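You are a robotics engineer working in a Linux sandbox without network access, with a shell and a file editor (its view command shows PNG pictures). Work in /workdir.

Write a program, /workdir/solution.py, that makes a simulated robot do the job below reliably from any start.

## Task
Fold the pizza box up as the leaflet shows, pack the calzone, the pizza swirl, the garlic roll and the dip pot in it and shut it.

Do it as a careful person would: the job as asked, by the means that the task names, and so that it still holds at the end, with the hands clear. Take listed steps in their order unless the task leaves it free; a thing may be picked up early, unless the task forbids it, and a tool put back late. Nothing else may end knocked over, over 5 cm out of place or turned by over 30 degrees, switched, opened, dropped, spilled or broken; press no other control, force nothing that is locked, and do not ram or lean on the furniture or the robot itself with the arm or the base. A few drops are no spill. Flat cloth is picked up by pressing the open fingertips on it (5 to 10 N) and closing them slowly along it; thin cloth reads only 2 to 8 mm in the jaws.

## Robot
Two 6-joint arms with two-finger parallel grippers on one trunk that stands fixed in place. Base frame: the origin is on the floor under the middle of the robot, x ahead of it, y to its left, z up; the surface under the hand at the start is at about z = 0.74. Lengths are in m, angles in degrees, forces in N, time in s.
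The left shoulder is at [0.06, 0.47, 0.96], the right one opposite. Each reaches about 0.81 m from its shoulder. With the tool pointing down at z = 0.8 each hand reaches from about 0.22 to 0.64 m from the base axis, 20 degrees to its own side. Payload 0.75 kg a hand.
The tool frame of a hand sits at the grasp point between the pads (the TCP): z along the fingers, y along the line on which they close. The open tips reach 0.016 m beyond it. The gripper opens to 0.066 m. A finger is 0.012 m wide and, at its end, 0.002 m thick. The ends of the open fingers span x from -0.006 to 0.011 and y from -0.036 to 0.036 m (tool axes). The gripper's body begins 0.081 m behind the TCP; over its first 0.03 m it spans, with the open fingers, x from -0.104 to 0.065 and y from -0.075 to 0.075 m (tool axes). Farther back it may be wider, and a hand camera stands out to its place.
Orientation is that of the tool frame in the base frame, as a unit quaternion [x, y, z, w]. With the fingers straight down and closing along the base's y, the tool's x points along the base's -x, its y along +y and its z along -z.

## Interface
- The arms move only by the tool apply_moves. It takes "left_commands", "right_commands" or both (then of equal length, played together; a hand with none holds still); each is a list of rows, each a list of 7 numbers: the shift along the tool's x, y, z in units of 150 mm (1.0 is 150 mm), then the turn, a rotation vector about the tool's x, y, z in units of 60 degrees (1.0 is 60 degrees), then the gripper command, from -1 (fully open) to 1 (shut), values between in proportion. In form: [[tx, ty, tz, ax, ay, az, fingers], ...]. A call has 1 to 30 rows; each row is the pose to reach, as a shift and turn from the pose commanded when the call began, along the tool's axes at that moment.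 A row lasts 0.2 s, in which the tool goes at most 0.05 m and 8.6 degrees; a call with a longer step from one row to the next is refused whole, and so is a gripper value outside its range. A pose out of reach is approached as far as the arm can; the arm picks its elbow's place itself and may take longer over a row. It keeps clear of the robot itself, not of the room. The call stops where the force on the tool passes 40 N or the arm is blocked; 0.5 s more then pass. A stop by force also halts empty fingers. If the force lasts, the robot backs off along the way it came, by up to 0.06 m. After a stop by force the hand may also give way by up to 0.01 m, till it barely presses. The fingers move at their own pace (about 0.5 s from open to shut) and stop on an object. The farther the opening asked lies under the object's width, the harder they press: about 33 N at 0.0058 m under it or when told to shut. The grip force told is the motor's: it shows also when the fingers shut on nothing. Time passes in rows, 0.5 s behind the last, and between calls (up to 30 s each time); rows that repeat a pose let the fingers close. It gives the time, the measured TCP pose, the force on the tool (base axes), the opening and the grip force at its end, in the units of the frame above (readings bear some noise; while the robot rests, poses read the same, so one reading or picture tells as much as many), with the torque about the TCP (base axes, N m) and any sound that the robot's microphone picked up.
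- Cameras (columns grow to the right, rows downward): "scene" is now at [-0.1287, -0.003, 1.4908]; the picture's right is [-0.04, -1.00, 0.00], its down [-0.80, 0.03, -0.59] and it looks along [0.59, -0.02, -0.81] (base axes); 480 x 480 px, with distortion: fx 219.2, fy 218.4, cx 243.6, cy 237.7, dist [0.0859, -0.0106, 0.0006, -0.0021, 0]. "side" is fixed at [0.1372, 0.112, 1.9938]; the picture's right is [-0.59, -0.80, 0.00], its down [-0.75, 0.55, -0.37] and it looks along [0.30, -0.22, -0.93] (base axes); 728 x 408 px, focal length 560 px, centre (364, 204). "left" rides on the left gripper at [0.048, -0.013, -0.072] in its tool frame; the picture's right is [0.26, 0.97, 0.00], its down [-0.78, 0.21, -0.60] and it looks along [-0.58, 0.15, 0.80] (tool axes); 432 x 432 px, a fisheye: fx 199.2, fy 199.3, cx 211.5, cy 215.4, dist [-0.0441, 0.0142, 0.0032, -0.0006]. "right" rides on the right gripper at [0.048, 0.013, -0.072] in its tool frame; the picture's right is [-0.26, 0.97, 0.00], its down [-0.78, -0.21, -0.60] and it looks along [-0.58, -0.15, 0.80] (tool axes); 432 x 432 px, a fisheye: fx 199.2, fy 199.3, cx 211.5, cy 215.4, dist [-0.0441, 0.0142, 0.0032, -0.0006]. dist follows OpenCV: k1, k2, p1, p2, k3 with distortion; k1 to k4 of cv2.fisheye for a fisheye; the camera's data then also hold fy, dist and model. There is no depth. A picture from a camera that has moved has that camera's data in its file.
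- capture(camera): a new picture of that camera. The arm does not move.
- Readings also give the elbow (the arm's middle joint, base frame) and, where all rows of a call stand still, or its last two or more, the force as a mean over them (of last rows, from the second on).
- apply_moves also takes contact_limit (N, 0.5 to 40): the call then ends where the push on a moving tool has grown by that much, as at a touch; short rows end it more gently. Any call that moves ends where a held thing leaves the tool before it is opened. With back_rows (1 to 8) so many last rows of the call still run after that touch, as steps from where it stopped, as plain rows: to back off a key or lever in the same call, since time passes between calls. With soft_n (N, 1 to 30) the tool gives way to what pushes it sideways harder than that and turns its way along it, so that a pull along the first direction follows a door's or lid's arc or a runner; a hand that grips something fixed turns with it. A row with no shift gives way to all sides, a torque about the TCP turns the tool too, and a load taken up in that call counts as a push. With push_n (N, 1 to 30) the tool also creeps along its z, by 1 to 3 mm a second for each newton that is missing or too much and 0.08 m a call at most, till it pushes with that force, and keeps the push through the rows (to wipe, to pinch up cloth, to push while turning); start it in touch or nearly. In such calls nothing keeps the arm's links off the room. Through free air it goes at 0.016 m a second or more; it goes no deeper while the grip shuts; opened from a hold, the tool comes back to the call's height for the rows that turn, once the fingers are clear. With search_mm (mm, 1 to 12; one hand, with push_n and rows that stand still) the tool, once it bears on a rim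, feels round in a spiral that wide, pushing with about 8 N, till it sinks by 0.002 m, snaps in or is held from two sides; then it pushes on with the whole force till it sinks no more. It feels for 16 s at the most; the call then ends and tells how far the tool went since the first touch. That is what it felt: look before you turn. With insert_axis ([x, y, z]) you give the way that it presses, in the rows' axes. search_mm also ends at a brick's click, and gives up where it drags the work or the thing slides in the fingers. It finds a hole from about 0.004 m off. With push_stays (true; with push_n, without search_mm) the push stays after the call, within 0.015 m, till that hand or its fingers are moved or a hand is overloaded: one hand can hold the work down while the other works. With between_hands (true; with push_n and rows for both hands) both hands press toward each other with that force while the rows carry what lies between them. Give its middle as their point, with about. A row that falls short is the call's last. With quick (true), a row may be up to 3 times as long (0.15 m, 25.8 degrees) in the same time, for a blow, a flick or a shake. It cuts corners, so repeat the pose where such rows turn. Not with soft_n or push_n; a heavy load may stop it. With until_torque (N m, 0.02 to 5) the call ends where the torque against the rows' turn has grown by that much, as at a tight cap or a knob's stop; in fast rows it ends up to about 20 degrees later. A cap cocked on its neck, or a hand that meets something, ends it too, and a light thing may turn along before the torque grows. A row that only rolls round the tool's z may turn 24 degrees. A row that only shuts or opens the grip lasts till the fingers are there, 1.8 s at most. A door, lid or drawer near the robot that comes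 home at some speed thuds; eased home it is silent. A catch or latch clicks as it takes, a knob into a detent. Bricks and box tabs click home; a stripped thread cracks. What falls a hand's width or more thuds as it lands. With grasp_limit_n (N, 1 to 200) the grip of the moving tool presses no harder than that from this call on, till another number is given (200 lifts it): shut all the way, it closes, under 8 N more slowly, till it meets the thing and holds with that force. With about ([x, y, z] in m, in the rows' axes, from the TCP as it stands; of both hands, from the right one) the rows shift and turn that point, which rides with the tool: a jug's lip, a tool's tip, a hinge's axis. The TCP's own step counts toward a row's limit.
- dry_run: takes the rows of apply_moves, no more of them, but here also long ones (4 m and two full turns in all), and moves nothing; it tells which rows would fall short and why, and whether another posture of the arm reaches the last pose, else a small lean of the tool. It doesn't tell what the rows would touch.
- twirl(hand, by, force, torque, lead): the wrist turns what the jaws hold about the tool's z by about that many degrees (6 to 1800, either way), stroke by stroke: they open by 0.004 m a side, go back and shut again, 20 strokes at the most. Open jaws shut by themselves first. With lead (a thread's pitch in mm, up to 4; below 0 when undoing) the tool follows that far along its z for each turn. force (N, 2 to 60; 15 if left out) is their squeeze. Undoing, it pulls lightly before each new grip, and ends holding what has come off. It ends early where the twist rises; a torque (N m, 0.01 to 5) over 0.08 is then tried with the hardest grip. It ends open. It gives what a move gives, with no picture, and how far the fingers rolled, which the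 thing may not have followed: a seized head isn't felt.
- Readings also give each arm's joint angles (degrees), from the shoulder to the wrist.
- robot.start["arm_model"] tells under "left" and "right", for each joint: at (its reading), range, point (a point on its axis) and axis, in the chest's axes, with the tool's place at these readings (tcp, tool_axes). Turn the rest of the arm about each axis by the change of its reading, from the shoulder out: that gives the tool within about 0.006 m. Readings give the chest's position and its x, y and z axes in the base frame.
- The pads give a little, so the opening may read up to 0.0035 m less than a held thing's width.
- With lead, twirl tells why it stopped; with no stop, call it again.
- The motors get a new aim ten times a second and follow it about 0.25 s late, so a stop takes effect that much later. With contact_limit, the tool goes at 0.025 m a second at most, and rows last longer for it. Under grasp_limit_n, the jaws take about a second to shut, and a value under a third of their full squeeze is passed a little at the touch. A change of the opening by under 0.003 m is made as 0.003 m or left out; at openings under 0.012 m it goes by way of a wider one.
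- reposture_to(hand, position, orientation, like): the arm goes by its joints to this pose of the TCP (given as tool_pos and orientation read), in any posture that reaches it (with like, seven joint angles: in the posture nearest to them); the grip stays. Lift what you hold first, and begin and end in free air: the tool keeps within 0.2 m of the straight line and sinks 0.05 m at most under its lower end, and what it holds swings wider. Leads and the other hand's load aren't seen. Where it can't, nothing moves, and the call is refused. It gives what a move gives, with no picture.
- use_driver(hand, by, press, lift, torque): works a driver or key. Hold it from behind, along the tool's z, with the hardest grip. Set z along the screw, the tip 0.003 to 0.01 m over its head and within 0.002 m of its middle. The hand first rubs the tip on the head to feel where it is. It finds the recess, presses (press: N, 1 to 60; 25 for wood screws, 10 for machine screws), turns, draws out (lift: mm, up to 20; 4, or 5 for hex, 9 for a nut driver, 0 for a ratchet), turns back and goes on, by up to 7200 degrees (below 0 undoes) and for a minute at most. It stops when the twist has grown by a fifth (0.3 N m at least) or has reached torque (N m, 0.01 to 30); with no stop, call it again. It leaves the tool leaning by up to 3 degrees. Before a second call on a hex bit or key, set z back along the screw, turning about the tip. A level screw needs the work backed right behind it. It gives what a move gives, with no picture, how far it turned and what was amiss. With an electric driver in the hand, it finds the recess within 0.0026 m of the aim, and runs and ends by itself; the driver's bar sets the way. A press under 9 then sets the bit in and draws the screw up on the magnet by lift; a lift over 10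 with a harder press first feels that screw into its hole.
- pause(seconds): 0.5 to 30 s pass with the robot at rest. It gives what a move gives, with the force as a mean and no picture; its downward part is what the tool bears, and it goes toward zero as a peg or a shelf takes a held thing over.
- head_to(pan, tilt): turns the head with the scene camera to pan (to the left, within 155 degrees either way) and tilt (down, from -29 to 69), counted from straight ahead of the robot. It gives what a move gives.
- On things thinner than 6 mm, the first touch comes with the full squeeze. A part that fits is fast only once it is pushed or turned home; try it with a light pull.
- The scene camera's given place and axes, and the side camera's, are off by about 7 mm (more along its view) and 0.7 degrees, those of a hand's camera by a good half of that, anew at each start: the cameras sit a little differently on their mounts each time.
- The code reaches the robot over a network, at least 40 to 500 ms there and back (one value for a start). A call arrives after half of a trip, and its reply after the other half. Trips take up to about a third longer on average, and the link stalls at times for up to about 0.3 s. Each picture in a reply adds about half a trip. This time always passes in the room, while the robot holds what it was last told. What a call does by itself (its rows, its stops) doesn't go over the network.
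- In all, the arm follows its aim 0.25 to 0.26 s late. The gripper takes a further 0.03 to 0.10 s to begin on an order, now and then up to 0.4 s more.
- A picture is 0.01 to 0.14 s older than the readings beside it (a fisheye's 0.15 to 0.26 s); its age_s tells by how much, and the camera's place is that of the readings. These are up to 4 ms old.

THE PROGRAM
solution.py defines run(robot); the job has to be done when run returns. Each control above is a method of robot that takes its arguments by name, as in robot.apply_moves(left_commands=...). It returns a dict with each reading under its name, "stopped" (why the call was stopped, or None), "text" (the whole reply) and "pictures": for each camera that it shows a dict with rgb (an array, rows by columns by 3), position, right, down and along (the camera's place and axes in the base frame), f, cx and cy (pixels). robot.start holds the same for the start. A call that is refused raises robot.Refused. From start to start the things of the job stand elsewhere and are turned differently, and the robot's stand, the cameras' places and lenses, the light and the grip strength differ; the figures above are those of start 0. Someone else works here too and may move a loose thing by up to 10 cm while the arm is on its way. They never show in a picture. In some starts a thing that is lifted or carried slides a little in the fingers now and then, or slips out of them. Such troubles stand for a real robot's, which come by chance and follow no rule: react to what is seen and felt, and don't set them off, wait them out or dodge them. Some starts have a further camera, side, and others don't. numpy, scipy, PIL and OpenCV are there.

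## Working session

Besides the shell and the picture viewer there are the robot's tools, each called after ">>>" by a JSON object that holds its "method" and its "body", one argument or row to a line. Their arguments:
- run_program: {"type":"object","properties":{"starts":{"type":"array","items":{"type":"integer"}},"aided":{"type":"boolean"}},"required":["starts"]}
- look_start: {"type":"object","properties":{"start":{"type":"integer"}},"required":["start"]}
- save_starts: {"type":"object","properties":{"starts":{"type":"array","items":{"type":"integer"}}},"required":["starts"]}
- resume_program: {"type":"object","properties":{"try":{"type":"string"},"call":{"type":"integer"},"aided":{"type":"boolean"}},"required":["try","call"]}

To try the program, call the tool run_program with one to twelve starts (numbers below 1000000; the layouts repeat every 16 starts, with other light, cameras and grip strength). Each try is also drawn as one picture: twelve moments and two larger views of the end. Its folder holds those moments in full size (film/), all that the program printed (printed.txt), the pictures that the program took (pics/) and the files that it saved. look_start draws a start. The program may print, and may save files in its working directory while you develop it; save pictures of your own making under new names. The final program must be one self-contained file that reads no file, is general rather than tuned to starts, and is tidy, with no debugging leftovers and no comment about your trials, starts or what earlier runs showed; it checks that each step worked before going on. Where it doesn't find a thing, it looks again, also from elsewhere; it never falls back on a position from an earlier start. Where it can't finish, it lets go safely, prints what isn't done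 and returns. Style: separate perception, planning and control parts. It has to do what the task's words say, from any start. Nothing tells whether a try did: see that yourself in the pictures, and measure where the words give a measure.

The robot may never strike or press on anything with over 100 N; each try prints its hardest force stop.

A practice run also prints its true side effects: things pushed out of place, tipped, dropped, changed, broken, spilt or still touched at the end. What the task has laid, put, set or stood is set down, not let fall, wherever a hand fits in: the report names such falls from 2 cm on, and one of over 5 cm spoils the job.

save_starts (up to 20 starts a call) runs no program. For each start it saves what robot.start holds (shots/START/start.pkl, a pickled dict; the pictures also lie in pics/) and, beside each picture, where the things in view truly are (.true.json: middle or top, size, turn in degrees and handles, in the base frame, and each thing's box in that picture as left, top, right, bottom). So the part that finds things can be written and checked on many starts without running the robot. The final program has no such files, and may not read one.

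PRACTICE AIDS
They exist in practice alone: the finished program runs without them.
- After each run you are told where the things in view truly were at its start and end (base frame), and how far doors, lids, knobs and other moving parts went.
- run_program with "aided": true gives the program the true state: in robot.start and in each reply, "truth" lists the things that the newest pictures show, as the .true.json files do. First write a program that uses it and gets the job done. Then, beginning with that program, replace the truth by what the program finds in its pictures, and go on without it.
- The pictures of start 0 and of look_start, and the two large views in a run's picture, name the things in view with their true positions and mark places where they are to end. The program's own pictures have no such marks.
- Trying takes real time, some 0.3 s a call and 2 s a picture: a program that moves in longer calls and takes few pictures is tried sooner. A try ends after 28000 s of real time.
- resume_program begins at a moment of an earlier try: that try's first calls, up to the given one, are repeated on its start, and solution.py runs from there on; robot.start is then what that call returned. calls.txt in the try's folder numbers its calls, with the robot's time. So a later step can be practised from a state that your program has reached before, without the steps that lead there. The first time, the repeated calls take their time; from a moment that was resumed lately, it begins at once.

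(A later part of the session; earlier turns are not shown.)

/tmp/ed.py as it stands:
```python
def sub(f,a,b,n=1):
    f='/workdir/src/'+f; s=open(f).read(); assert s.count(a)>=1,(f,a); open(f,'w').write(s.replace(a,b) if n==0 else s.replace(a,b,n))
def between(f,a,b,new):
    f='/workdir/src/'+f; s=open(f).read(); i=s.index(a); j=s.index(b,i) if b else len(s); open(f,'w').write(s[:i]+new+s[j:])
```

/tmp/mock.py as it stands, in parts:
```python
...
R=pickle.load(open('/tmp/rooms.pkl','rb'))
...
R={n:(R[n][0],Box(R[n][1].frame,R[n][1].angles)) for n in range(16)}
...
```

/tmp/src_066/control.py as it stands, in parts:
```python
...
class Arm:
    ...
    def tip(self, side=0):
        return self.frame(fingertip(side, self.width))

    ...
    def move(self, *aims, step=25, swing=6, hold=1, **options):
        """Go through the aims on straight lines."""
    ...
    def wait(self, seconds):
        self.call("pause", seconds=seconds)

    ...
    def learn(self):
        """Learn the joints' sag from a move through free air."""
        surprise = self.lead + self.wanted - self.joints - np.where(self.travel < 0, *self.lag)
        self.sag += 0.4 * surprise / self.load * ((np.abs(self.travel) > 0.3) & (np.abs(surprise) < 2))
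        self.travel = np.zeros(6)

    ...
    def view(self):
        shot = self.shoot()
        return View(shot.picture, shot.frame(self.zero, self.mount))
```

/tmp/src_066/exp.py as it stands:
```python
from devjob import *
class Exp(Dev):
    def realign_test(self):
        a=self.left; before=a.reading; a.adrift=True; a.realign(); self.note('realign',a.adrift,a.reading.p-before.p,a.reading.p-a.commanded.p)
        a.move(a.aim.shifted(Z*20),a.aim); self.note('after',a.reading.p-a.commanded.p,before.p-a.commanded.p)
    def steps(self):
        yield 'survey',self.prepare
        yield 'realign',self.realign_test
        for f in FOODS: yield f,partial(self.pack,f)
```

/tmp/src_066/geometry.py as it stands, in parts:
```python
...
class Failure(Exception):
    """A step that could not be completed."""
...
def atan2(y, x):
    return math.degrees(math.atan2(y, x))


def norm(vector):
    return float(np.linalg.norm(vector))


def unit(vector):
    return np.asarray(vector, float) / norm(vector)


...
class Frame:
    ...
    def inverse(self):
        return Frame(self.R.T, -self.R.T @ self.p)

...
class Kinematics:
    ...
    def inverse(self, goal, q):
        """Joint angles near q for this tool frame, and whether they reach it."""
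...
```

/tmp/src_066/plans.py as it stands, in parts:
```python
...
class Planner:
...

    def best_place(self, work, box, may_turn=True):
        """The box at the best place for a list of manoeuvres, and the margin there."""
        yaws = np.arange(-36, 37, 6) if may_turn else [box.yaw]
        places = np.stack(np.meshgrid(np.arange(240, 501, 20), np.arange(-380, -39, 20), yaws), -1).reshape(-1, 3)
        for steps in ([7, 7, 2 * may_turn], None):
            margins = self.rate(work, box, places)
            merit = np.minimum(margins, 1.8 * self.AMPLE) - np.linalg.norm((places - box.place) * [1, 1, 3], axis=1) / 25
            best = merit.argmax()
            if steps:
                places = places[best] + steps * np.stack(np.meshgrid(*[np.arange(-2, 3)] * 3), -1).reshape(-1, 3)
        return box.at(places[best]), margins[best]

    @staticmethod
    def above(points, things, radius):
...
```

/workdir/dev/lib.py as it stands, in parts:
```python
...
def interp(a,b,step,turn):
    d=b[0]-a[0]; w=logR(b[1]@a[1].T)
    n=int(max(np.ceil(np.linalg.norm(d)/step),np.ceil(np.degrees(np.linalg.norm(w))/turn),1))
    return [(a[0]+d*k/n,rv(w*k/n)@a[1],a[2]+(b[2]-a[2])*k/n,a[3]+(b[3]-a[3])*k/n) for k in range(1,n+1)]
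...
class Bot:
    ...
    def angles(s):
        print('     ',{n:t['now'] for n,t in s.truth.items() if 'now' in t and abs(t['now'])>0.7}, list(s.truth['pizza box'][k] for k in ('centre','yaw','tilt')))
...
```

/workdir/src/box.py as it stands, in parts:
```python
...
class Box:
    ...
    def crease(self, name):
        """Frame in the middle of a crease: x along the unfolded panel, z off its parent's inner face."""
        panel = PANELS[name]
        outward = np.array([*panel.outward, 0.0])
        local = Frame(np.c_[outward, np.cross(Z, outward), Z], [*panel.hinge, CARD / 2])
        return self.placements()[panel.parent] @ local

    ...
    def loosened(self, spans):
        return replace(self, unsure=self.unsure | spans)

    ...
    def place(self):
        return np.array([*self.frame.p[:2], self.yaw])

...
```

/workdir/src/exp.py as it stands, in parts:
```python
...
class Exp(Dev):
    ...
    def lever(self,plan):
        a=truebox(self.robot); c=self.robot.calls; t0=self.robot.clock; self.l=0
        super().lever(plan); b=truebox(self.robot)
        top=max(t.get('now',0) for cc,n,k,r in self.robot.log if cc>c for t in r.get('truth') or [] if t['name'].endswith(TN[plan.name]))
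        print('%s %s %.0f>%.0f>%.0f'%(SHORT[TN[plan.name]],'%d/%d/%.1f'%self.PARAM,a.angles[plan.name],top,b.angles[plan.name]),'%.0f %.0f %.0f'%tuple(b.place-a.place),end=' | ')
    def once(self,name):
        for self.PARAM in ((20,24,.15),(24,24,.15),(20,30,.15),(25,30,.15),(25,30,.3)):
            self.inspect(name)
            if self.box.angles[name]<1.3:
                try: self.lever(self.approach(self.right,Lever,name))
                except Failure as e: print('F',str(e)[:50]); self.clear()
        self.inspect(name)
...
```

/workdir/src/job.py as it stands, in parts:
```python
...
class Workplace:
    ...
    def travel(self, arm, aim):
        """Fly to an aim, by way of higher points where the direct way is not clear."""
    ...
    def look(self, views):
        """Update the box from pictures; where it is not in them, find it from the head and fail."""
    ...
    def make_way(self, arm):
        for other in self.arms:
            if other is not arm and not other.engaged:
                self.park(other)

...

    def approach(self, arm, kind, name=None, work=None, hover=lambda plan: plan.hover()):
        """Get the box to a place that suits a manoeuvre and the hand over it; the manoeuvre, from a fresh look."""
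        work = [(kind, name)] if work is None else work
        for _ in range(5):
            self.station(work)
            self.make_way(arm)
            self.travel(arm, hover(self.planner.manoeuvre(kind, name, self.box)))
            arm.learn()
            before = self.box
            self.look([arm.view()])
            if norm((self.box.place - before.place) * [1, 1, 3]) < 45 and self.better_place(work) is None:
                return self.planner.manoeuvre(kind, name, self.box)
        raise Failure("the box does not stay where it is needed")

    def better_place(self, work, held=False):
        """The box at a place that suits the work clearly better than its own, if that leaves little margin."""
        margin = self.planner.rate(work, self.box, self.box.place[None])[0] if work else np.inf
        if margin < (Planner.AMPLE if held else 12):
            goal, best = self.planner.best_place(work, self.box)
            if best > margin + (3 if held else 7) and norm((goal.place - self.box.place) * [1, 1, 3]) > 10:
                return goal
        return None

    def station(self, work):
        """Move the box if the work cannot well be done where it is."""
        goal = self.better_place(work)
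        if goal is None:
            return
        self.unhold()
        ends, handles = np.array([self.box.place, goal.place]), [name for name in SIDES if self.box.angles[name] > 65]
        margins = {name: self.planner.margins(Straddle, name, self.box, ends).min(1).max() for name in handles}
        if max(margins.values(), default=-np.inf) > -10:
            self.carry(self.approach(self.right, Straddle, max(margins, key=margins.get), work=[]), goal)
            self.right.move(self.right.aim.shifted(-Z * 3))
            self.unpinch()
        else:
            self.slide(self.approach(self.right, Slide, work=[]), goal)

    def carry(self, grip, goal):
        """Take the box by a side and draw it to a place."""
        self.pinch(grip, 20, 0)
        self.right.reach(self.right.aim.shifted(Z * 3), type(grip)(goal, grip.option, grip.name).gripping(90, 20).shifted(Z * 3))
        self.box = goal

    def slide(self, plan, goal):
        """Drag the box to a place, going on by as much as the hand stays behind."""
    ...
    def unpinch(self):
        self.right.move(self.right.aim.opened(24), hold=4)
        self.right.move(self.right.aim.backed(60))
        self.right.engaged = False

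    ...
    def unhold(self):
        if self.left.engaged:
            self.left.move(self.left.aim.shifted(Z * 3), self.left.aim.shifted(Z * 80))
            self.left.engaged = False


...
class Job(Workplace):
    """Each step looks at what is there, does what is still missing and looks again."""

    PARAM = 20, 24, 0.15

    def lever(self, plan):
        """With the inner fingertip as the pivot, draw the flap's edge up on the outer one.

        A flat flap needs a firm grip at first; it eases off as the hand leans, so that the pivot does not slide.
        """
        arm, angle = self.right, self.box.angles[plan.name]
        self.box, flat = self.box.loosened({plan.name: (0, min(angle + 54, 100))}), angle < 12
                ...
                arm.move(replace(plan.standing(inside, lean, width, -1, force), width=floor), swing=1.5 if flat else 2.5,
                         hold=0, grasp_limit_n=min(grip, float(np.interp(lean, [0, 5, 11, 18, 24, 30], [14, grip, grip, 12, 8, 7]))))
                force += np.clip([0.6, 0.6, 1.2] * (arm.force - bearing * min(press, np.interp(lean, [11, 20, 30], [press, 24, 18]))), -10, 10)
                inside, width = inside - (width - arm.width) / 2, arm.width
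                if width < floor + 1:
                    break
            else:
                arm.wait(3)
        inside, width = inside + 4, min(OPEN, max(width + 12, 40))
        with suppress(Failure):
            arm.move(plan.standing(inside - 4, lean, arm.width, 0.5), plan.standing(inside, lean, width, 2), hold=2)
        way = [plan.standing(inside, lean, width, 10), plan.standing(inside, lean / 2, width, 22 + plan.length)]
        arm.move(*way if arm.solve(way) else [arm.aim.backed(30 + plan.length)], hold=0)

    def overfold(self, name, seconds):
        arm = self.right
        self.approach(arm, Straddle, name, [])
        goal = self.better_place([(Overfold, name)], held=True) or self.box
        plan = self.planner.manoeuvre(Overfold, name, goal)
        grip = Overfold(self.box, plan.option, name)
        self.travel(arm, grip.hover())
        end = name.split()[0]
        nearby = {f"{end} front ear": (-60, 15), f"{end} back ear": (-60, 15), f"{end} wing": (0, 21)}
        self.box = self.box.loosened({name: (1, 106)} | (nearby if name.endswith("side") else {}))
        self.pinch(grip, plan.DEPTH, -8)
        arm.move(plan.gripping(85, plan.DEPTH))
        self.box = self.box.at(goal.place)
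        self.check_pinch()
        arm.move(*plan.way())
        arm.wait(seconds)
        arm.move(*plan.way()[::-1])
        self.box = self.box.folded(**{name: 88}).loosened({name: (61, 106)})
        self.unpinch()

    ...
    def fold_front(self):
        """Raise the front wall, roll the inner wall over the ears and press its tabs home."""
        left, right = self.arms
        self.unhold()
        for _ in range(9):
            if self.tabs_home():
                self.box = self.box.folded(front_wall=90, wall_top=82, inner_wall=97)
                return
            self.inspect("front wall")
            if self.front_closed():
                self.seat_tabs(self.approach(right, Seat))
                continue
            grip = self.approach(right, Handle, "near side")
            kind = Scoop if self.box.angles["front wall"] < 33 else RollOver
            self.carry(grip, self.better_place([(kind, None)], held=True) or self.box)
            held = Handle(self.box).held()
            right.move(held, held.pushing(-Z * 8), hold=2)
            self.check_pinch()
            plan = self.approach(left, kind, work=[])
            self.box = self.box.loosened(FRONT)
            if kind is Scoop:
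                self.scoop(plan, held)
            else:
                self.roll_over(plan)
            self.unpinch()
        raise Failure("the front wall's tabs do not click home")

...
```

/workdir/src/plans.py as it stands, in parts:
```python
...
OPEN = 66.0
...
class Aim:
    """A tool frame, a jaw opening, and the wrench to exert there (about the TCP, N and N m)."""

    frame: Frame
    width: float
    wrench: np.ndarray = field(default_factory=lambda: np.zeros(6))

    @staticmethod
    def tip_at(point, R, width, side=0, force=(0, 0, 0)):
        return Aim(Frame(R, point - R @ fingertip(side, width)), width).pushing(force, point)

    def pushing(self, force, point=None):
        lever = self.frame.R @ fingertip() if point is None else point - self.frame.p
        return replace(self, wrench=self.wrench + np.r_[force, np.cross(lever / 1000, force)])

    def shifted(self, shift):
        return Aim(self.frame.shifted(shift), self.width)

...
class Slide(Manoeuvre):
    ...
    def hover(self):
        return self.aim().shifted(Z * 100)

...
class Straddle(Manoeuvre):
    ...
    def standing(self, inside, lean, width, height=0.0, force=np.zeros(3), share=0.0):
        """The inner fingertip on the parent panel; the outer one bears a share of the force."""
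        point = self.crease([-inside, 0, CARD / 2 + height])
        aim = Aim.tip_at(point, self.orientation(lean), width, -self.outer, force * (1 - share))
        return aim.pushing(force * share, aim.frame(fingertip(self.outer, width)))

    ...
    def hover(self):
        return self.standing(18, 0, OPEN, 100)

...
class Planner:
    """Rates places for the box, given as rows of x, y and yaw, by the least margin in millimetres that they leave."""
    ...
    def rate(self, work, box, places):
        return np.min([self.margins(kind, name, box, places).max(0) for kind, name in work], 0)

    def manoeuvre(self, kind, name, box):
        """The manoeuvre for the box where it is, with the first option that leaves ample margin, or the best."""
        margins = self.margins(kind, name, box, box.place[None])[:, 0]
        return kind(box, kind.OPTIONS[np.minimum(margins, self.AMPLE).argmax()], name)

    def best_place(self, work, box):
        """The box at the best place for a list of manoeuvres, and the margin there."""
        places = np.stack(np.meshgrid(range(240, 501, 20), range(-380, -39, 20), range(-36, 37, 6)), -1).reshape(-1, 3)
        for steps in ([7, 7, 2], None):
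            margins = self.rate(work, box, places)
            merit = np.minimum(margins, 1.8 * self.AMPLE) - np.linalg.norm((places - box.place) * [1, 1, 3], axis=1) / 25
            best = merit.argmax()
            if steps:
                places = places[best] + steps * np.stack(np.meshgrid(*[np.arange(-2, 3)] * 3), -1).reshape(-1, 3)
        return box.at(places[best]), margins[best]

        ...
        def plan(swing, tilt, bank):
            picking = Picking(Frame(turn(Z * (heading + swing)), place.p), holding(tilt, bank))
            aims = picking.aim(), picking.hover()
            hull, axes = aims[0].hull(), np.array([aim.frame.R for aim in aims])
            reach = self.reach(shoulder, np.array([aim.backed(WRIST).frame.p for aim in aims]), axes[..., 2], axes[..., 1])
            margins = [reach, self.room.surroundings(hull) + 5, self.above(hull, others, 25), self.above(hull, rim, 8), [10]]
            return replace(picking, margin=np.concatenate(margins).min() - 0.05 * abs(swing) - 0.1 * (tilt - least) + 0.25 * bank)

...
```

```bash
cd /workdir; cp -r src /tmp/src_073; cat > /tmp/e1.py <<'EOF'
exec(open('/tmp/ed.py').read())
between('plans.py','    def best_place(self, work, box):','    @staticmethod\n    def above','''    def best_place(self, work, box, may_turn=True):
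        """The box at the best place for a list of manoeuvres, and the margin there."""
        yaws = range(-36, 37, 6) if may_turn else [box.yaw]
        places = np.stack(np.meshgrid(range(240, 501, 20), range(-380, -39, 20), yaws), -1).reshape(-1, 3)
        for steps in (np.array([7, 7, 2 * may_turn]), None):
            margins = self.rate(work, box, places)
            merit = np.minimum(margins, 1.8 * self.AMPLE) - np.linalg.norm((places - box.place) * [1, 1, 3], axis=1) / 25
            best = merit.argmax()
            if steps is not None:
                places = places[best] + steps * np.stack(np.meshgrid(*[np.arange(-2, 3)] * 3), -1).reshape(-1, 3)
        return box.at(places[best]), margins[best]

''')
between('job.py','    def approach(self','    def carry(self','''    def approach(self, arm, kind, name=None, work=None, hover=lambda plan: plan.hover()):
        """Get the box to a place that suits a manoeuvre and the hand over it; the manoeuvre, from a fresh look."""
        work = [(kind, name)] if work is None else work
        for enough in (12, 6, 0, -10, -15):
            self.station(work)
            self.make_way(arm)
            self.travel(arm, hover(self.planner.manoeuvre(kind, name, self.box)))
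            arm.learn()
            before = self.box
            self.look([arm.view()])
            if norm((self.box.place - before.place) * [1, 1, 3]) < 45 and self.better_place(work, enough) is None:
                return self.planner.manoeuvre(kind, name, self.box)
        raise Failure("the box does not stay where it is needed")

    def handle(self, goal):
        """The raised side by which the box is best taken to a place, or None."""
        ends = np.array([self.box.place, goal.place])
        margins = {name: self.planner.margins(Straddle, name, self.box, ends).min(1).max()
                   for name in SIDES if self.box.angles[name] > 65}
        return max(margins, key=margins.get) if max(margins.values(), default=-np.inf) > -10 else None

    def better_place(self, work, enough=12, held=False):
        """The box at a place that suits the work clearly better than its own, unless that leaves enough margin.

        Only a box that can be held by a side is turned.
        """
        margin = self.planner.rate(work, self.box, self.box.place[None])[0] if work else np.inf
        if margin < enough:
            goal, best = self.planner.best_place(work, self.box)
            if not held and self.handle(goal) is None:
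                goal, best = self.planner.best_place(work, self.box, may_turn=False)
            if best > margin + (3 if held else 7) and norm((goal.place - self.box.place) * [1, 1, 3]) > 10:
                return goal
        return None

    def station(self, work):
        """Move the box if the work cannot well be done where it is."""
        goal = self.better_place(work)
        if goal is None:
            return
        self.unhold()
        side = self.handle(goal)
        if side:
            self.carry(self.approach(self.right, Straddle, side, work=[]), goal)
            self.right.move(self.right.aim.shifted(-Z * 3))
            self.unpinch()
        else:
            self.slide(self.approach(self.right, Slide, work=[]), goal)

''')
sub('job.py','self.better_place([(Overfold, name)], held=True)','self.better_place([(Overfold, name)], Planner.AMPLE, held=True)')
sub('job.py','self.better_place([(kind, None)], held=True)','self.better_place([(kind, None)], Planner.AMPLE, held=True)')
between('job.py','    PARAM = 20','        inside, width = inside + 4','''    PARAM = 24, 28, 0.3, 0

    def lever(self, plan):
        """With the inner fingertip as the pivot, draw the flap's edge up on the outer one.

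        A flat flap needs a firm grip at first; it eases off as the hand leans, so that the pivot does not slide.
        """
        arm, angle = self.right, self.box.angles[plan.name]
        self.box, flat = self.box.loosened({plan.name: (0, min(angle + 54, 100))}), angle < 12
        reach = plan.length * cos(angle) + CARD / 2 * sin(angle)
        inside = min(20, OPEN - 3.5 - reach)
        width, floor = min(reach + inside + 5, OPEN), reach - 8 if angle < 24 else 14
        lean, grip, press, share = (-atan2(CARD, width), *self.PARAM[:2], 0.3) if flat else (-1.5, 9, 21, 0)
        arm.reach(plan.standing(inside, lean, width, 12 + plan.length * sin(angle)))
        arm.reach(plan.standing(inside, lean, width, 6), step=10)
        arm.move(plan.standing(inside, lean, width), plan.standing(inside, lean, width, -1, -Z * 22, share), step=3, hold=3)
        force = -Z * 22 * np.clip((press + 3) / max(arm.force[2], 1), 0.9, 1.6)
        arm.move(replace(plan.standing(inside, lean, width, -1, force, share), width=floor), hold=5, grasp_limit_n=min(grip, 12))
        inside, width = min(inside, -plan.crease.inverse()(arm.tip(-plan.outer))[0]), arm.width
        outward, radial = plan.crease.R[:, 0], unit((plan.crease.p - arm.shoulder) * [1, 1, 0])
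        asked = width - 5
        with suppress(Failure):
            for lean in plan.LEANS:
                firm = flat and lean < 16
                asked = floor if not firm else width - 5.6 if width - asked < 2.6 else asked
                aim = replace(plan.standing(inside, lean, width, -1, force), width=asked)
                arm.aim = replace(arm.aim, width=asked)
                arm.move(aim, swing=1.5 if flat else 2.5, hold=0,
                         grasp_limit_n=min(grip, float(np.interp(lean, [0, 2.5, 5, 14, 18, 24, 30], [14, 18, grip, grip, 12, 8, 7]))))
                wanted = min(press, np.interp(lean, [11, 20, 30], [press, 24, 18]))
                lateral = (self.PARAM[2] if firm else 0.2) * min(wanted, arm.force[2] + 3) * outward + 6 * (outward @ radial) * radial
                force += np.clip([0.7, 0.7, 1.2] * (arm.force - Z * wanted - lateral), -10, 10)
                inside, width = inside - (width - arm.width) / 2, arm.width
                if self.PARAM[3] and lean == 5:
                    arm.wait(self.PARAM[3])
                    break
                if width < floor + 1:
                    break
            else:
                arm.wait(3)
''')
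sub('exp.py',"'%d/%d/%.1f'%self.PARAM","'%d/%d/%.1f/%d'%self.PARAM")
sub('exp.py',"((20,24,.15),(24,24,.15),(20,30,.15),(25,30,.15),(25,30,.3))","((24,28,.3,30),)*(name=='near wing')+((24,28,.3,0),(24,31,.3,0),(19,31,.35,0),(30,31,.3,0))")
EOF
python /tmp/e1.py; cat solution.py; cat /tmp/mock.py | head -60
```

```text
import sys; sys.path.insert(0,'/workdir/src')
from exp import *
def run(robot): drive(robot,cls=Exp,tries=1)
import sys,pickle,os; sys.path.insert(0,'/workdir/src')
from devjob import *
os.chdir('/tmp')
class Fake:
    class Refused(Exception): pass
    def __init__(s,st):
        s.start=st; s.state={k:v for k,v in st.items() if k not in('pictures','truth')}; s.t=0; s.calls=0; s.clock=0; s.held={'left':None,'right':None}
        chest=Frame(p=1000*np.array(st['chest position'])); s.kin={h:Kinematics(st['arm_model'][h],chest) for h in('left','right')}
    def apply_moves(s,**kw):
        s.calls+=1
        for h in('left','right'):
            rows=kw.get(h+'_commands')
            if not rows: continue
            assert len(rows)<=30
            f=Frame(Rotation.from_quat(s.state[h+'_orientation']).as_matrix(),1000*np.array(s.state[h+'_tool_pos'])); J=np.array(s.state[h+'_joint angles']); q=J[Kinematics.JOINTS]
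            for r in rows:
                g=f@Frame(turn(60*np.array(r[3:6])),150*np.array(r[:3])); q,ok=s.kin[h].inverse(g,q)
                if not ok: print('  mock: row out of reach',h,g.p.round())
            s.clock+=0.2*len(rows)+0.7
            J[Kinematics.JOINTS]=q; w=(1-r[6])*33
            s.state={**s.state,h+'_orientation':Rotation.from_matrix(g.R).as_quat(),h+'_tool_pos':g.p/1000,h+'_joint angles':J,h+'_grip_width':max(w,3 if h=='right' else 45*getattr(s,'full',0))/1000,h+'_finger_force':30,h+'_ft_force':[0,0,22]}
        return {**s.state,'stopped':None,'text':''}
    def pause(s,seconds): s.clock+=seconds; return {**s.state,'stopped':None,'text':''}
Arm.view=lambda s: None
class Mock(Job):
    def prepare(s):
        s.room,s.box=s.given; s.planner=Planner(s.room,[a.shoulder for a in s.arms])
        for a in s.arms: a.fly(s.parking(a))
        for a in s.arms:
            for aim in calibration_poses(a,s.box,s.room): s.travel(a,aim)
            s.park(a)
    def look(s,views): s.robot.clock+=1; s.looks+=len(views); s.box=replace(s.box,unsure={})
    def lever(s,plan):
        super().lever(plan); s.box=s.box.folded(**{plan.name:s.box.angles[plan.name]+21}).loosened({plan.name:(0,1)})
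        if plan.name.endswith('side'): s.box=s.box.folded(**{plan.name.replace('side',e):-30 for e in('front ear','back ear')})
    def check_food(s,f): pass
    def seat_tabs(s,a): super().seat_tabs(a); s.left.clicks+=2
    def scoop(s,p,h): super().scoop(p,h); s.box=s.box.folded(front_wall=46).loosened(FRONT)
    def see_food(s,view,middle,reach):
        P={f:(Packing(s.box,0).slot(f) if f in s.done else s.room.board_frame@Frame(turn(Z*(-84)),[-120+80*k,0,0])) for k,f in enumerate(FOODS)}
        seen={f:p for f,p in P.items() if norm((p.p-middle)[:2])<reach}; s.food|=seen; return seen
    def carry_food(s,plan,goal):
        s.robot.full=True; r=super().carry_food(plan,goal); s.robot.full=False; s.done.add(list(FOODS)[len(s.done)]); return r
    def station(s,work):
        if s.better_place(work) is not None: s.moves+=work[0][0].__name__[:2]+' '
        super().station(work)
R=pickle.load(open('/tmp/rooms.pkl','rb'))
R[5][0].leaflet=Line(np.array([630,-260.]),turn(Z*6)[:2,0]); R[10][0].leaflet=Line(np.array([520,-300.]),turn(Z*5)[:2,0])
R={n:(R[n][0],Box(R[n][1].frame,R[n][1].angles)) for n in range(16)}
for n in (list(map(int,sys.argv[1:])) or range(16)):
    st=pickle.load(open(f'/workdir/shots/{n}/start.pkl','rb')); f=Fake(st); j=Mock(f); j.given=R[n]; j.looks=0; j.done=set(); j.moves=''; t0=time.time()
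    for label,step in j.steps():
        try: step()
        except Failure as e: print(n,'FAIL',label,e,j.box.place.round(),[x.name+':%d'%x.lineno for x in traceback.extract_tb(e.__traceback__)][1:4]); break
    print(n,'calls',f.calls,'sim %.0f'%f.clock,'looks',j.looks,'moves',j.moves,'cpu %.0f'%(time.time()-t0))
```

>>> {"method": "run_program", "body": {
  "starts": [4,13,14,10],
  "aided": true
}}

```text
start 4: the program ran to its end; ended at 754 s after 435 calls; force stops 8, the hardest at 46 N; side effects: none; picture: runs/074_start4/film.png
truly, at the start (base frame, m): pizza box middle [0.343, -0.15, 0.741], turned 168.0 degrees; calzone middle [0.36, 0.154, 0.762], turned -87.0 degrees; pizza box inside top [0.342, -0.152, 0.743], turned 168.0 degrees; pizza swirl middle [0.44, 0.15, 0.76], turned -53.0 degrees; garlic roll middle [0.52, 0.145, 0.762], turned -93.0 degrees; dip pot middle [0.598, 0.141, 0.762], turned -83.0 degrees; cooling board middle [0.48, 0.147, 0.745], turned -93.0 degrees; pizza box inner wall middle [0.38, 0.021, 0.741], turned to 0.0 degrees (shut 90.0, open 0.0); folded class t-shirt middle [0.426, 0.373, 0.791], turned -90.0 degrees; pizza box wall top middle [0.374, -0.006, 0.741], turned to -0.0 degrees (shut 90.0, open 0.0); folded class t-shirt middle [0.428, 0.38, 0.771], turned -89.0 degrees; folded class t-shirt middle [0.416, 0.374, 0.75], turned -91.0 degrees; pizza box front wall middle [0.368, -0.032, 0.741], turned to -0.0 degrees (shut 90.0, open 0.0); pizza box right front ear middle [0.256, -0.006, 0.741], turned to -0.0 degrees (shut 90.0, open 0.0); pizza box right side middle [0.23, -0.126, 0.741], turned to 0.0 degrees (shut 90.0, open 0.0); pizza box left front ear middle [0.482, -0.055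, 0.741], turned to -0.0 degrees (shut 90.0, open 0.0)
truly, at the end (base frame, m): pizza box middle [0.388, -0.14, 0.742], turned 172.0 degrees; calzone middle [0.36, 0.154, 0.762], turned -87.0 degrees; pizza box inside top [0.388, -0.141, 0.743], turned 172.0 degrees; pizza swirl middle [0.44, 0.15, 0.76], turned -53.0 degrees; garlic roll middle [0.52, 0.145, 0.762], turned -93.0 degrees; dip pot middle [0.598, 0.141, 0.762], turned -83.0 degrees; folded class t-shirt middle [0.426, 0.373, 0.791], turned -90.0 degrees; pizza box lid flap middle [0.34, -0.483, 0.742], turned to 0.8 degrees (shut 90.0, open 0.0); folded class t-shirt middle [0.428, 0.38, 0.771], turned -89.0 degrees; pizza box lid middle [0.355, -0.374, 0.741], turned to 0.1 degrees (shut 90.0, open 0.0); folded class t-shirt middle [0.416, 0.374, 0.75], turned -91.0 degrees; pizza box right lid wing middle [0.252, -0.362, 0.749], turned to 22.5 degrees (shut 90.0, open 0.0); pizza box left lid wing middle [0.46, -0.391, 0.745], turned to 9.7 degrees (shut 90.0, open 0.0); pizza box back wall middle [0.371, -0.259, 0.742], turned to -0.2 degrees (shut 90.0, open 0.0); pizza box right back ear middle [0.257, -0.243, 0.742], turned to 0.5 degrees (shut 90.0, open 0.0); pizza box left back ear middle [0.486, -0.274, 0.742], turned to 0.5 degrees (shut 90.0, open 0.0)
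truly, parts that move: pizza box inner wall turns from 90 (shut) to 0 (open) degrees: 0 at the start, 0 to 0 on the way, -0 at the end; pizza box wall top turns from 90 (shut) to 0 (open) degrees: -0 at the start, -0.1 to -0 on the way, -0.1 at the end; pizza box front wall turns from 90 (shut) to 0 (open) degrees: -0 at the start, -0 to 0.7 on the way, 0.2 at the end; pizza box right front ear turns from 90 (shut) to 0 (open) degrees: -0 at the start, -0 to 0.3 on the way, 0.2 at the end; pizza box right side turns from 90 (shut) to 0 (open) degrees: 0 at the start, 0 to 14.9 on the way, 0.5 at the end; pizza box left front ear turns from 90 (shut) to 0 (open) degrees: -0 at the start, -0 to 0.3 on the way, 0.2 at the end; pizza box right back ear turns from 90 (shut) to 0 (open) degrees: 0 at the start, 0 to 0.5 on the way, 0.5 at the end; pizza box back wall turns from 90 (shut) to 0 (open) degrees: -0 at the start, -0.2 to 0.2 on the way, -0.2 at the end
fS 24/28/0.3/0 0>11>0 0 3 -1 | fS 24/31/0.3/0 0>9>0 -1 1 0 | fS 19/31/0.3/0 0>8>0 0 1 -1 | fS 30/31/0.3/0 0>9>0 -2 1 -0 | nS 24/28/0.3/0 0>4>1 4 0 1 | nS 24/31/0.3/0 1>5>0 2 -2 0 | nS 19/31/0.3/0 0>15>0 11 -6 3 | nS 30/31/0.3/0 0>11>0 4 -2 1 | fW 24/28/0.3/0 0>15>1 2 0 1 | fW 24/31/0.3/0 1>30>10 7 -1 1 | nW 24/28/0.3/30 0>11>0 3 0 1 | nW 24/28/0.3/0 0>14>0 -4 1 -1 | nW 24/31/0.3/0 0>15>1 -3 2 -1 | nW 19/31/0.3/0 1>46>22 -3 3 1 | FL 24/28/0.3/0 0>10>0 1 0 0 | FL 24/31/0.3/0 0>11>0 3 -2 0 | FL 19/31/0.3/0 0>11>0 5 0 -1 | FL 30/31/0.3/0 0>11>1 0 -2 0 | 435 t754 END flap  | fW=10 nW=22 box 388 -140 742 yaw -8 tilt 0
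wall 408

start 13: the program ran to its end; ended at 669 s after 425 calls; force stops 3, the hardest at 47 N; side effects: none; picture: runs/074_start13/film.png
truly, at the start (base frame, m): pizza box middle [0.322, -0.173, 0.741], turned 175.0 degrees; calzone middle [0.228, 0.151, 0.762], turned -81.0 degrees; pizza box inside top [0.322, -0.175, 0.743], turned 175.0 degrees; pizza swirl middle [0.307, 0.155, 0.76], turned -47.0 degrees; garlic roll middle [0.387, 0.16, 0.762], turned -87.0 degrees; dip pot middle [0.465, 0.165, 0.762], turned -77.0 degrees; cooling board middle [0.347, 0.158, 0.745], turned -87.0 degrees; folded class t-shirt middle [0.376, 0.373, 0.791], turned -90.0 degrees; pizza box front wall middle [0.333, -0.053, 0.741], turned to -0.0 degrees (shut 90.0, open 0.0); pizza box wall top middle [0.336, -0.025, 0.741], turned to -0.0 degrees (shut 90.0, open 0.0); folded class t-shirt middle [0.378, 0.38, 0.771], turned -89.0 degrees; pizza box inner wall middle [0.338, 0.001, 0.741], turned to 0.0 degrees (shut 90.0, open 0.0); pizza box left side middle [0.437, -0.184, 0.741], turned to 0.0 degrees (shut 90.0, open 0.0); pizza box right side middle [0.207, -0.162, 0.741], turned to 0.0 degrees (shut 90.0, open 0.0); folded class t-shirt middle [0.366, 0.374, 0.75], turned -91.0 degrees; pizza box left front ear middle [0.448, -0.062, 0.741], turned to -0.0 degrees (shut 90.0, open 0.0)
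truly, at the end (base frame, m): pizza box middle [0.344, -0.135, 0.742], turned -176.0 degrees; calzone middle [0.228, 0.151, 0.762], turned -81.0 degrees; pizza box inside top [0.344, -0.137, 0.743], turned -176.0 degrees; pizza swirl middle [0.307, 0.156, 0.76], turned -47.0 degrees; garlic roll middle [0.387, 0.16, 0.762], turned -87.0 degrees; dip pot middle [0.465, 0.165, 0.762], turned -77.0 degrees; folded class t-shirt middle [0.376, 0.373, 0.791], turned -90.0 degrees; folded class t-shirt middle [0.378, 0.38, 0.771], turned -89.0 degrees; pizza box lid flap middle [0.37, -0.481, 0.743], turned to 4.2 degrees (shut 90.0, open 0.0); folded class t-shirt middle [0.366, 0.374, 0.75], turned -91.0 degrees; pizza box lid middle [0.361, -0.371, 0.741], turned to 0.1 degrees (shut 90.0, open 0.0); pizza box right lid wing middle [0.256, -0.382, 0.742], turned to 1.3 degrees (shut 90.0, open 0.0); pizza box left lid wing middle [0.467, -0.366, 0.742], turned to 2.9 degrees (shut 90.0, open 0.0); pizza box back wall middle [0.353, -0.255, 0.742], turned to -0.1 degrees (shut 90.0, open 0.0); pizza box right back ear middle [0.237, -0.264, 0.742], turned to 0.3 degrees (shut 90.0, open 0.0); pizza box left back ear middle [0.468, -0.246, 0.742], turned to 0.3 degrees (shut 90.0, open 0.0)
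truly, parts that move: pizza box front wall turns from 90 (shut) to 0 (open) degrees: -0 at the start, -0 to 0.3 on the way, 0 at the end; pizza box wall top turns from 90 (shut) to 0 (open) degrees: -0 at the start, -0 to -0 on the way, -0 at the end; pizza box inner wall turns from 90 (shut) to 0 (open) degrees: 0 at the start, 0 to 0 on the way, 0 at the end; pizza box left side turns from 90 (shut) to 0 (open) degrees: 0 at the start, 0 to 11.2 on the way, 0.3 at the end; pizza box right side turns from 90 (shut) to 0 (open) degrees: 0 at the start, 0 to 14.4 on the way, 1.2 at the end; pizza box left front ear turns from 90 (shut) to 0 (open) degrees: -0 at the start, -0 to 1 on the way, 0.1 at the end; pizza box right front ear turns from 90 (shut) to 0 (open) degrees: -0 at the start, -0 to 0.3 on the way, 0.1 at the end; pizza box lid flap turns from 90 (shut) to 0 (open) degrees: 0 at the start, 0 to 18.9 on the way, 4.2 at the end
fS 24/28/0.3/0 0>10>0 -2 0 -0 | fS 24/31/0.3/0 0>11>0 0 1 -0 | fS 19/31/0.3/0 0>9>0 -1 2 -0 | fS 30/31/0.3/0 0>9>0 -2 1 -1 | nS 24/28/0.3/0 0>14>0 2 1 2 | nS 24/31/0.3/0 0>14>0 -1 2 1 | nS 19/31/0.3/0 0>14>1 4 3 2 | nS 30/31/0.3/0 1>14>1 0 1 1 | fW 24/28/0.3/0 0>15>0 3 0 1 | fW 24/31/0.3/0 0>16>3 3 0 0 | nW 24/28/0.3/30 0>10>0 2 0 0 | nW 24/28/0.3/0 0>14>0 -2 1 0 | nW 24/31/0.3/0 0>7>0 2 0 0 | nW 19/31/0.3/0 0>1>1 1 1 0 | FL 24/28/0.3/0 0>16>1 5 -2 0 | FL 24/31/0.3/0 1>19>4 8 2 -2 | 425 t669 END flap  | nS=1 FL=4 fW=3 nW=1 box 344 -135 742 yaw 4 tilt 0
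wall 380

start 14: the program ran to its end; ended at 606 s after 424 calls; force stops 3, the hardest at 40 N; side effects: none; picture: runs/074_start14/film.png
truly, at the start (base frame, m): pizza box middle [0.445, -0.104, 0.741], turned 144.0 degrees; calzone middle [0.39, 0.231, 0.762], turned -84.0 degrees; pizza box inside top [0.444, -0.105, 0.743], turned 144.0 degrees; pizza swirl middle [0.47, 0.231, 0.76], turned -50.0 degrees; garlic roll middle [0.55, 0.231, 0.762], turned -90.0 degrees; dip pot middle [0.628, 0.231, 0.762], turned -80.0 degrees; pizza box right side middle [0.351, -0.037, 0.741], turned to 0.0 degrees (shut 90.0, open 0.0); pizza box right back ear middle [0.282, -0.134, 0.741], turned to 0.0 degrees (shut 90.0, open 0.0); pizza box back wall middle [0.375, -0.202, 0.741], turned to -0.0 degrees (shut 90.0, open 0.0); pizza box right front ear middle [0.423, 0.063, 0.741], turned to -0.0 degrees (shut 90.0, open 0.0); pizza box right lid wing middle [0.22, -0.237, 0.741], turned to 0.0 degrees (shut 90.0, open 0.0); pizza box front wall middle [0.516, -0.006, 0.741], turned to -0.0 degrees (shut 90.0, open 0.0); pizza box lid middle [0.308, -0.296, 0.741], turned to -0.0 degrees (shut 90.0, open 0.0); pizza box left side middle [0.539, -0.171, 0.741], turned to 0.0 degrees (shut 90.0, open 0.0); pizza box left back ear middle [0.469, -0.269, 0.741], turned to 0.0 degrees (shut 90.0, open 0.0); pizza box wall top middle [0.532, 0.016, 0.741], turned to -0.0 degrees (shut 90.0, open 0.0)
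truly, at the end (base frame, m): pizza box middle [0.493, -0.106, 0.742], turned 153.0 degrees; calzone middle [0.39, 0.231, 0.762], turned -84.0 degrees; pizza box inside top [0.493, -0.107, 0.743], turned 153.0 degrees; pizza swirl middle [0.47, 0.231, 0.76], turned -50.0 degrees; garlic roll middle [0.55, 0.231, 0.762], turned -90.0 degrees; dip pot middle [0.628, 0.231, 0.762], turned -80.0 degrees; pizza box lid flap middle [0.339, -0.415, 0.749], turned to 22.2 degrees (shut 90.0, open 0.0); folded class t-shirt middle [0.526, 0.423, 0.791], turned -90.0 degrees; folded class t-shirt middle [0.528, 0.43, 0.771], turned -89.0 degrees; pizza box lid middle [0.388, -0.317, 0.741], turned to 0.0 degrees (shut 90.0, open 0.0); folded class t-shirt middle [0.516, 0.424, 0.75], turned -91.0 degrees; pizza box left lid wing middle [0.481, -0.367, 0.742], turned to 1.6 degrees (shut 90.0, open 0.0); pizza box right lid wing middle [0.292, -0.273, 0.742], turned to 2.8 degrees (shut 90.0, open 0.0); pizza box back wall middle [0.439, -0.214, 0.742], turned to -0.0 degrees (shut 90.0, open 0.0); pizza box left back ear middle [0.543, -0.265, 0.742], turned to 0.3 degrees (shut 90.0, open 0.0); cooling board middle [0.51, 0.231, 0.745], turned -90.0 degrees
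truly, parts that move: pizza box right side turns from 90 (shut) to 0 (open) degrees: 0 at the start, 0 to 28.1 on the way, 9 at the end; pizza box right back ear turns from 90 (shut) to 0 (open) degrees: 0 at the start, 0 to 0.4 on the way, 0.2 at the end; pizza box back wall turns from 90 (shut) to 0 (open) degrees: -0 at the start, -0.3 to 0.2 on the way, -0 at the end; pizza box right front ear turns from 90 (shut) to 0 (open) degrees: -0 at the start, -0 to 0.3 on the way, 0.1 at the end; pizza box right lid wing turns from 90 (shut) to 0 (open) degrees: 0 at the start, 0 to 18.4 on the way, 2.8 at the end; pizza box front wall turns from 90 (shut) to 0 (open) degrees: -0 at the start, -0 to 0.7 on the way, 0.1 at the end; pizza box lid turns from 90 (shut) to 0 (open) degrees: -0 at the start, -0 to 0.3 on the way, 0 at the end; pizza box left side turns from 90 (shut) to 0 (open) degrees: 0 at the start, 0 to 7.5 on the way, 0.5 at the end
fS 24/28/0.3/0 0>1>1 1 5 0 | fS 24/31/0.3/0 1>8>1 2 10 -1 | fS 19/31/0.3/0 1>6>1 -6 10 -1 | fS 30/31/0.3/0 1>7>1 0 4 -0 | nS 24/28/0.3/0 0>13>0 6 -10 4 | nS 24/31/0.3/0 0>12>0 11 -4 4 | nS 19/31/0.3/0 0>4>1 6 -3 1 | nS 30/31/0.3/0 1>28>9 5 2 3 | fW 24/28/0.3/0 0>15>0 2 -1 1 | fW 24/31/0.3/0 0>14>0 2 1 0 | fW 19/31/0.3/0 0>15>1 2 0 1 | fW 30/31/0.3/0 1>16>2 1 1 0 | nW 24/28/0.3/30 0>10>1 1 0 0 | nW 24/28/0.3/0 1>18>3 -1 1 -1 | FL 24/28/0.3/0 0>14>0 -3 -6 0 | FL 24/31/0.3/0 0>46>22 1 0 0 | 424 t606 END flap  | nS=9 nW=3 FL=22 fW=2 box 493 -106 742 yaw -27 tilt 0
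wall 353

start 10: the program ran to its end; ended at 477 s after 341 calls; force stops 3, the hardest at 51 N; side effects: none; picture: runs/074_start10/film.png
truly, at the start (base frame, m): pizza box middle [0.366, -0.258, 0.741], turned -176.0 degrees; calzone middle [0.264, 0.057, 0.762], turned -87.0 degrees; pizza box inside top [0.366, -0.259, 0.743], turned -176.0 degrees; pizza swirl middle [0.344, 0.053, 0.76], turned -53.0 degrees; garlic roll middle [0.424, 0.05, 0.762], turned -93.0 degrees; dip pot middle [0.501, 0.046, 0.762], turned -83.0 degrees; pizza box left side middle [0.482, -0.25, 0.741], turned to 0.0 degrees (shut 90.0, open 0.0); pizza box front wall middle [0.359, -0.137, 0.741], turned to -0.0 degrees (shut 90.0, open 0.0); cooling board middle [0.384, 0.052, 0.745], turned -93.0 degrees; pizza box right side middle [0.251, -0.265, 0.741], turned to 0.0 degrees (shut 90.0, open 0.0); pizza box back wall middle [0.374, -0.378, 0.741], turned to -0.0 degrees (shut 90.0, open 0.0); pizza box leaflet middle [0.614, -0.323, 0.873], turned -85.0 degrees; pizza box wall top middle [0.357, -0.11, 0.741], turned to -0.0 degrees (shut 90.0, open 0.0); pizza box inner wall middle [0.355, -0.083, 0.741], turned to 0.0 degrees (shut 90.0, open 0.0); pizza box left front ear middle [0.474, -0.128, 0.741], turned to -0.0 degrees (shut 90.0, open 0.0); pizza box right front ear middle [0.243, -0.143, 0.741], turned to -0.0 degrees (shut 90.0, open 0.0)
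truly, at the end (base frame, m): pizza box middle [0.321, -0.254, 0.742], turned -168.0 degrees; calzone middle [0.264, 0.057, 0.762], turned -87.0 degrees; pizza box inside top [0.321, -0.256, 0.743], turned -168.0 degrees; pizza swirl middle [0.344, 0.053, 0.76], turned -53.0 degrees; garlic roll middle [0.424, 0.05, 0.762], turned -93.0 degrees; dip pot middle [0.501, 0.046, 0.762], turned -83.0 degrees; pizza box lid middle [0.368, -0.485, 0.741], turned to 0.0 degrees (shut 90.0, open 0.0); pizza box right lid wing middle [0.265, -0.51, 0.743], turned to 4.0 degrees (shut 90.0, open 0.0); pizza box back wall middle [0.345, -0.372, 0.742], turned to -0.0 degrees (shut 90.0, open 0.0); pizza box lid flap middle [0.391, -0.594, 0.742], turned to 2.6 degrees (shut 90.0, open 0.0); pizza box right back ear middle [0.232, -0.395, 0.742], turned to 0.4 degrees (shut 90.0, open 0.0); pizza box left lid wing middle [0.473, -0.467, 0.744], turned to 7.3 degrees (shut 90.0, open 0.0); folded class t-shirt middle [0.376, 0.273, 0.791], turned -90.0 degrees; folded class t-shirt middle [0.378, 0.28, 0.771], turned -89.0 degrees; pizza box left back ear middle [0.458, -0.349, 0.743], turned to 0.1 degrees (shut 90.0, open 0.0); folded class t-shirt middle [0.366, 0.274, 0.75], turned -91.0 degrees
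truly, parts that move: pizza box left side turns from 90 (shut) to 0 (open) degrees: 0 at the start, 0 to 20.1 on the way, 4.1 at the end; pizza box front wall turns from 90 (shut) to 0 (open) degrees: -0 at the start, -0 to 0.1 on the way, 0 at the end; pizza box right side turns from 90 (shut) to 0 (open) degrees: 0 at the start, 0 to 0.5 on the way, 0.5 at the end; pizza box back wall turns from 90 (shut) to 0 (open) degrees: -0 at the start, -0.1 to 0.2 on the way, -0 at the end; pizza box wall top turns from 90 (shut) to 0 (open) degrees: -0 at the start, -0 to -0 on the way, 0 at the end; pizza box inner wall turns from 90 (shut) to 0 (open) degrees: 0 at the start, 0 to 0 on the way, 0 at the end; pizza box left front ear turns from 90 (shut) to 0 (open) degrees: -0 at the start, -0 to -0 on the way, -0 at the end; pizza box right front ear turns from 90 (shut) to 0 (open) degrees: -0 at the start, -0 to 0.2 on the way, 0.2 at the end
fS 24/28/0.3/0 0>20>4 2 0 -0 | nS 24/28/0.3/0 0>0>0 0 0 0 | nS 24/31/0.3/0 0>0>0 0 0 0 | nS 19/31/0.3/0 0>0>0 0 0 0 | nS 30/31/0.3/0 0>0>0 0 0 0 | F the right arm stopped in row 6 (right hand): the f
fW 24/31/0.3/0 0>14>0 5 0 0 | fW 19/31/0.3/0 0>15>1 4 -1 1 | fW 30/31/0.3/0 1>25>7 4 -1 1 | F the right arm stopped in row 4 (right hand): the f
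nW 24/28/0.3/0 0>19>4 -2 -2 -1 | FL 24/28/0.3/0 -0>18>3 1 -5 1 | 341 t477 END flap  | fS=4 nW=4 FL=3 fW=7 box 321 -254 742 yaw 12 tilt 0
wall 265
```

```bash
cd /workdir; python dev/lev2.py 074_start4 0 2 8 9 13; python dev/lev2.py 074_start14 15
```

```text
(73, 90, 'far side', '0>11>0', '0 3 -1') dir -49
  80 in -13,1.5 l-2 w65.9/0 F   2   1  23 slide  -3  -0 dq  1.0  0.1 a0
  81 in -12,1.6 l-3 w62.5/11 F  -5   2  30 slide   0  -0 dq  0.0 -0.1 a0
  82 in -13,1.6 l1 w62.2/14 F   3   2  19 slide  -0  -0 dq -1.4  2.4 a4
  83 in -12,1.7 l2 w62.2/14 F  11  -8  22 slide  -1   2 dq -1.2  2.3 a6
  84 in -12,1.7 l4 w61.8/13 F   9  -6  28 slide   0  -0 dq -0.7  1.3 a9
  85 in -12,1.7 l6 w61.8/12 F  10  -7  28 slide  -1   0 dq -1.1  2.2 a11
  86 in -12,1.8 l9 w55.9/0 F   8  -7  28 slide   0  -0 dq -1.3  2.6 a0
  87 in -12,1.7 l11 w48.1/0 F   8  -6  29 slide   0  -0 dq -0.7  1.8 a0
  88 in -11,2.0 l14 w37.7/0 F   4  -6  31 slide   0  -0 dq -1.0  2.5 a0
(112, 128, 'far side', '0>8>0', '0 1 -1') dir -50
  119 in -11,1.5 l-2 w65.9/0 F  -1   1  20 slide  -2  -1 dq  0.8  0.0 a0
  120 in -12,1.4 l-2 w61.4/11 F  -7   1  31 slide   0  -0 dq -0.0  0.0 a1
  121 in -12,1.5 l1 w61.1/14 F   7   1  18 slide   0  -0 dq -1.6  2.8 a5
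  122 in -11,1.8 l2 w61.1/13 F  12  -9  25 slide  -0   0 dq -1.0  1.9 a6
  123 in -11,1.6 l4 w60.7/12 F  10  -8  31 slide   0  -0 dq -0.9  1.7 a8
  124 in -11,1.9 l6 w54.8/0 F  10  -9  32 slide   0   0 dq -1.0  1.9 a0
  125 in -11,1.9 l8 w47.0/0 F   8 -10  32 slide  -0  -0 dq -1.1  2.4 a0
  126 in -11,1.9 l10 w38.9/0 F   9  -9  30 slide   0   0 dq -0.7  1.7 a0
(230, 246, 'far wing', '0>15>1', '2 0 1') dir -19
  236 in -15,1.7 l-3 w65.9/0 F  -8  -1  20 slide   2  -0 dq  1.0 -0.1 a0
  237 in -19,1.4 l-3 w59.9/10 F  -6  -0  30 slide   3  -1 dq  0.1 -0.1 a0
  238 in -19,1.6 l0 w59.6/14 F   4  -1  18 slide  -0  -0 dq -1.7  2.9 a5
  239 in -19,1.5 l2 w59.2/14 F  15  -3  20 slide   0   0 dq -1.0  1.8 a8
  240 in -19,1.8 l5 w58.8/13 F  14  -2  27 slide   0  -0 dq -1.4  2.5 a12
  241 in -18,1.8 l8 w58.8/11 F  15  -5  29 slide  -0   0 dq -1.2  2.4 a15
  242 in -18,2.0 l10 w53.3/0 F  11  -1  29 slide  -0   0 dq -1.1  2.4 a1
  243 in -19,1.9 l12 w45.5/0 F  12  -5  30 slide   0  -0 dq -1.2  2.9 a1
  244 in -18,1.6 l15 w31.1/0 F   5   0  33 slide   0  -0 dq -1.2  3.7 a1
(249, 266, 'far wing', '1>30>10', '7 -1 1') dir -18
  255 in -17,1.6 l-3 w65.9/0 F  -6   0  23 slide  -0   0 dq  1.0  0.0 a1
  256 in -17,1.4 l-3 w60.7/11 F  -3   0  32 slide   3  -1 dq  0.1 -0.3 a1
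  257 in -17,1.4 l-0 w60.7/14 F   3  -0  19 slide  -0   0 dq -1.4  2.5 a5
  258 in -17,1.6 l2 w60.3/13 F  14  -4  22 slide  -0  -0 dq -1.3  2.3 a8
  259 in -17,1.7 l4 w59.9/12 F  16  -3  27 slide   0  -0 dq -1.1  2.1 a12
  260 in -17,1.8 l7 w59.6/11 F  14  -3  34 slide   0   0 dq -1.2  2.4 a16
  261 in -17,1.9 l10 w59.2/10 F  17  -4  29 slide  -0  -0 dq -1.3  2.8 a21
  262 in -18,2.1 l13 w58.8/9 F  16  -5  28 slide  -0   0 dq -1.1  2.5 a25
  263 in -18,2.4 l17 w58.1/10 F  16  -3  28 slide  -0   0 dq -1.4  3.5 a30
  264 in -17,1.9 l20 w32.2/0 F  -5   3  26 slide   1  -1 dq -0.9  4.3 a10
  265 in -14,4.8 l22 w44.4/0 F  -2   1  -5 slide  12  -0 dq  0.5 -1.9 a10
(334, 353, 'near wing', '1>46>22', '-3 3 1') dir 140
  339 in -21,2.4 l-2 w65.1/0 F   3  -1  22 slide  -4  -2 dq  1.3  0.4 a1
  340 in -20,2.1 l-2 w56.6/12 F  -3  -1  29 slide  -3   3 dq  0.0 -0.0 a2
  341 in -20,2.1 l1 w56.6/14 F  -4  -3  25 slide   0   0 dq  0.4 -1.8 a6
  342 in -20,1.8 l3 w56.2/14 F -15  10  33 slide   0   0 dq  0.5 -1.3 a8
  343 in -20,1.9 l5 w56.2/13 F -13   4  32 slide  -0  -0 dq  0.6 -1.5 a12
  344 in -20,1.8 l7 w55.9/13 F -15   6  31 slide   2  -1 dq  0.8 -1.8 a15
  345 in -20,2.1 l10 w55.5/12 F -15   7  33 slide   1  -0 dq  0.9 -2.0 a19
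  346 in -21,2.0 l13 w55.1/10 F -15   6  34 slide   0  -0 dq  1.2 -2.0 a23
  347 in -21,2.1 l17 w54.8/12 F -14   5  31 slide   0  -0 dq  1.7 -2.9 a29
  348 in -21,2.6 l21 w53.6/9 F  -8  -0  24 slide  -0   0 dq  2.0 -3.2 a35
  349 in -21,2.6 l25 w52.9/6 F -10   3  26 slide   0  -0 dq  2.1 -2.9 a40
  350 in -21,2.6 l29 w52.2/5 F  -6   1  20 slide  -0  -0 dq  2.2 -2.8 a46
  351 in -21,2.6 l29 w52.2/5 F  -5   1  19 slide   0  -0 dq  0.1 -0.1 a46
(400, 421, 'flap', '0>46>22', '1 0 0') dir -126
  407 in -13,1.7 l-3 w65.2/0 F  -0   1  23 slide  -0  -0 dq  1.5 -0.0 a0
  408 in -13,1.4 l-3 w58.7/10 F  -2   1  30 slide  -2  -2 dq  0.0 -0.0 a0
  409 in -13,1.4 l1 w58.3/17 F  -6   1  29 slide   0  -0 dq  0.3 -1.5 a5
  410 in -13,1.4 l2 w58.0/15 F -11 -10  31 slide  -0   1 dq  0.4 -1.1 a8
  411 in -13,1.5 l5 w58.0/15 F -10  -7  30 slide   0  -0 dq  0.4 -1.2 a11
  412 in -13,1.5 l8 w57.6/14 F -12  -7  34 slide   0  -0 dq  0.8 -1.8 a16
  413 in -13,1.6 l10 w57.2/13 F -10  -7  30 slide  -0   0 dq  0.7 -1.4 a19
  414 in -13,1.8 l13 w56.9/11 F -12  -8  31 slide   0   0 dq  1.1 -2.0 a23
  415 in -13,2.0 l17 w56.2/13 F -11  -6  31 slide   0  -0 dq  1.6 -2.6 a29
  416 in -13,2.1 l21 w55.4/7 F  -7  -1  26 slide   0   0 dq  1.9 -2.7 a34
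  417 in -13,2.1 l25 w54.4/6 F  -7  -3  22 slide   0  -0 dq  1.9 -2.7 a40
  418 in -13,2.3 l29 w53.3/4 F  -8  -2  24 slide  -0   0 dq  2.0 -2.7 a46
  419 in -13,2.3 l29 w53.3/4 F  -7  -2  24 slide   0   0 dq  0.1 -0.1 a46
  420 in -13,4.7 l30 w65.2/0 F   7   0  -6 slide   4  -1 dq -0.8  0.2 a22
```

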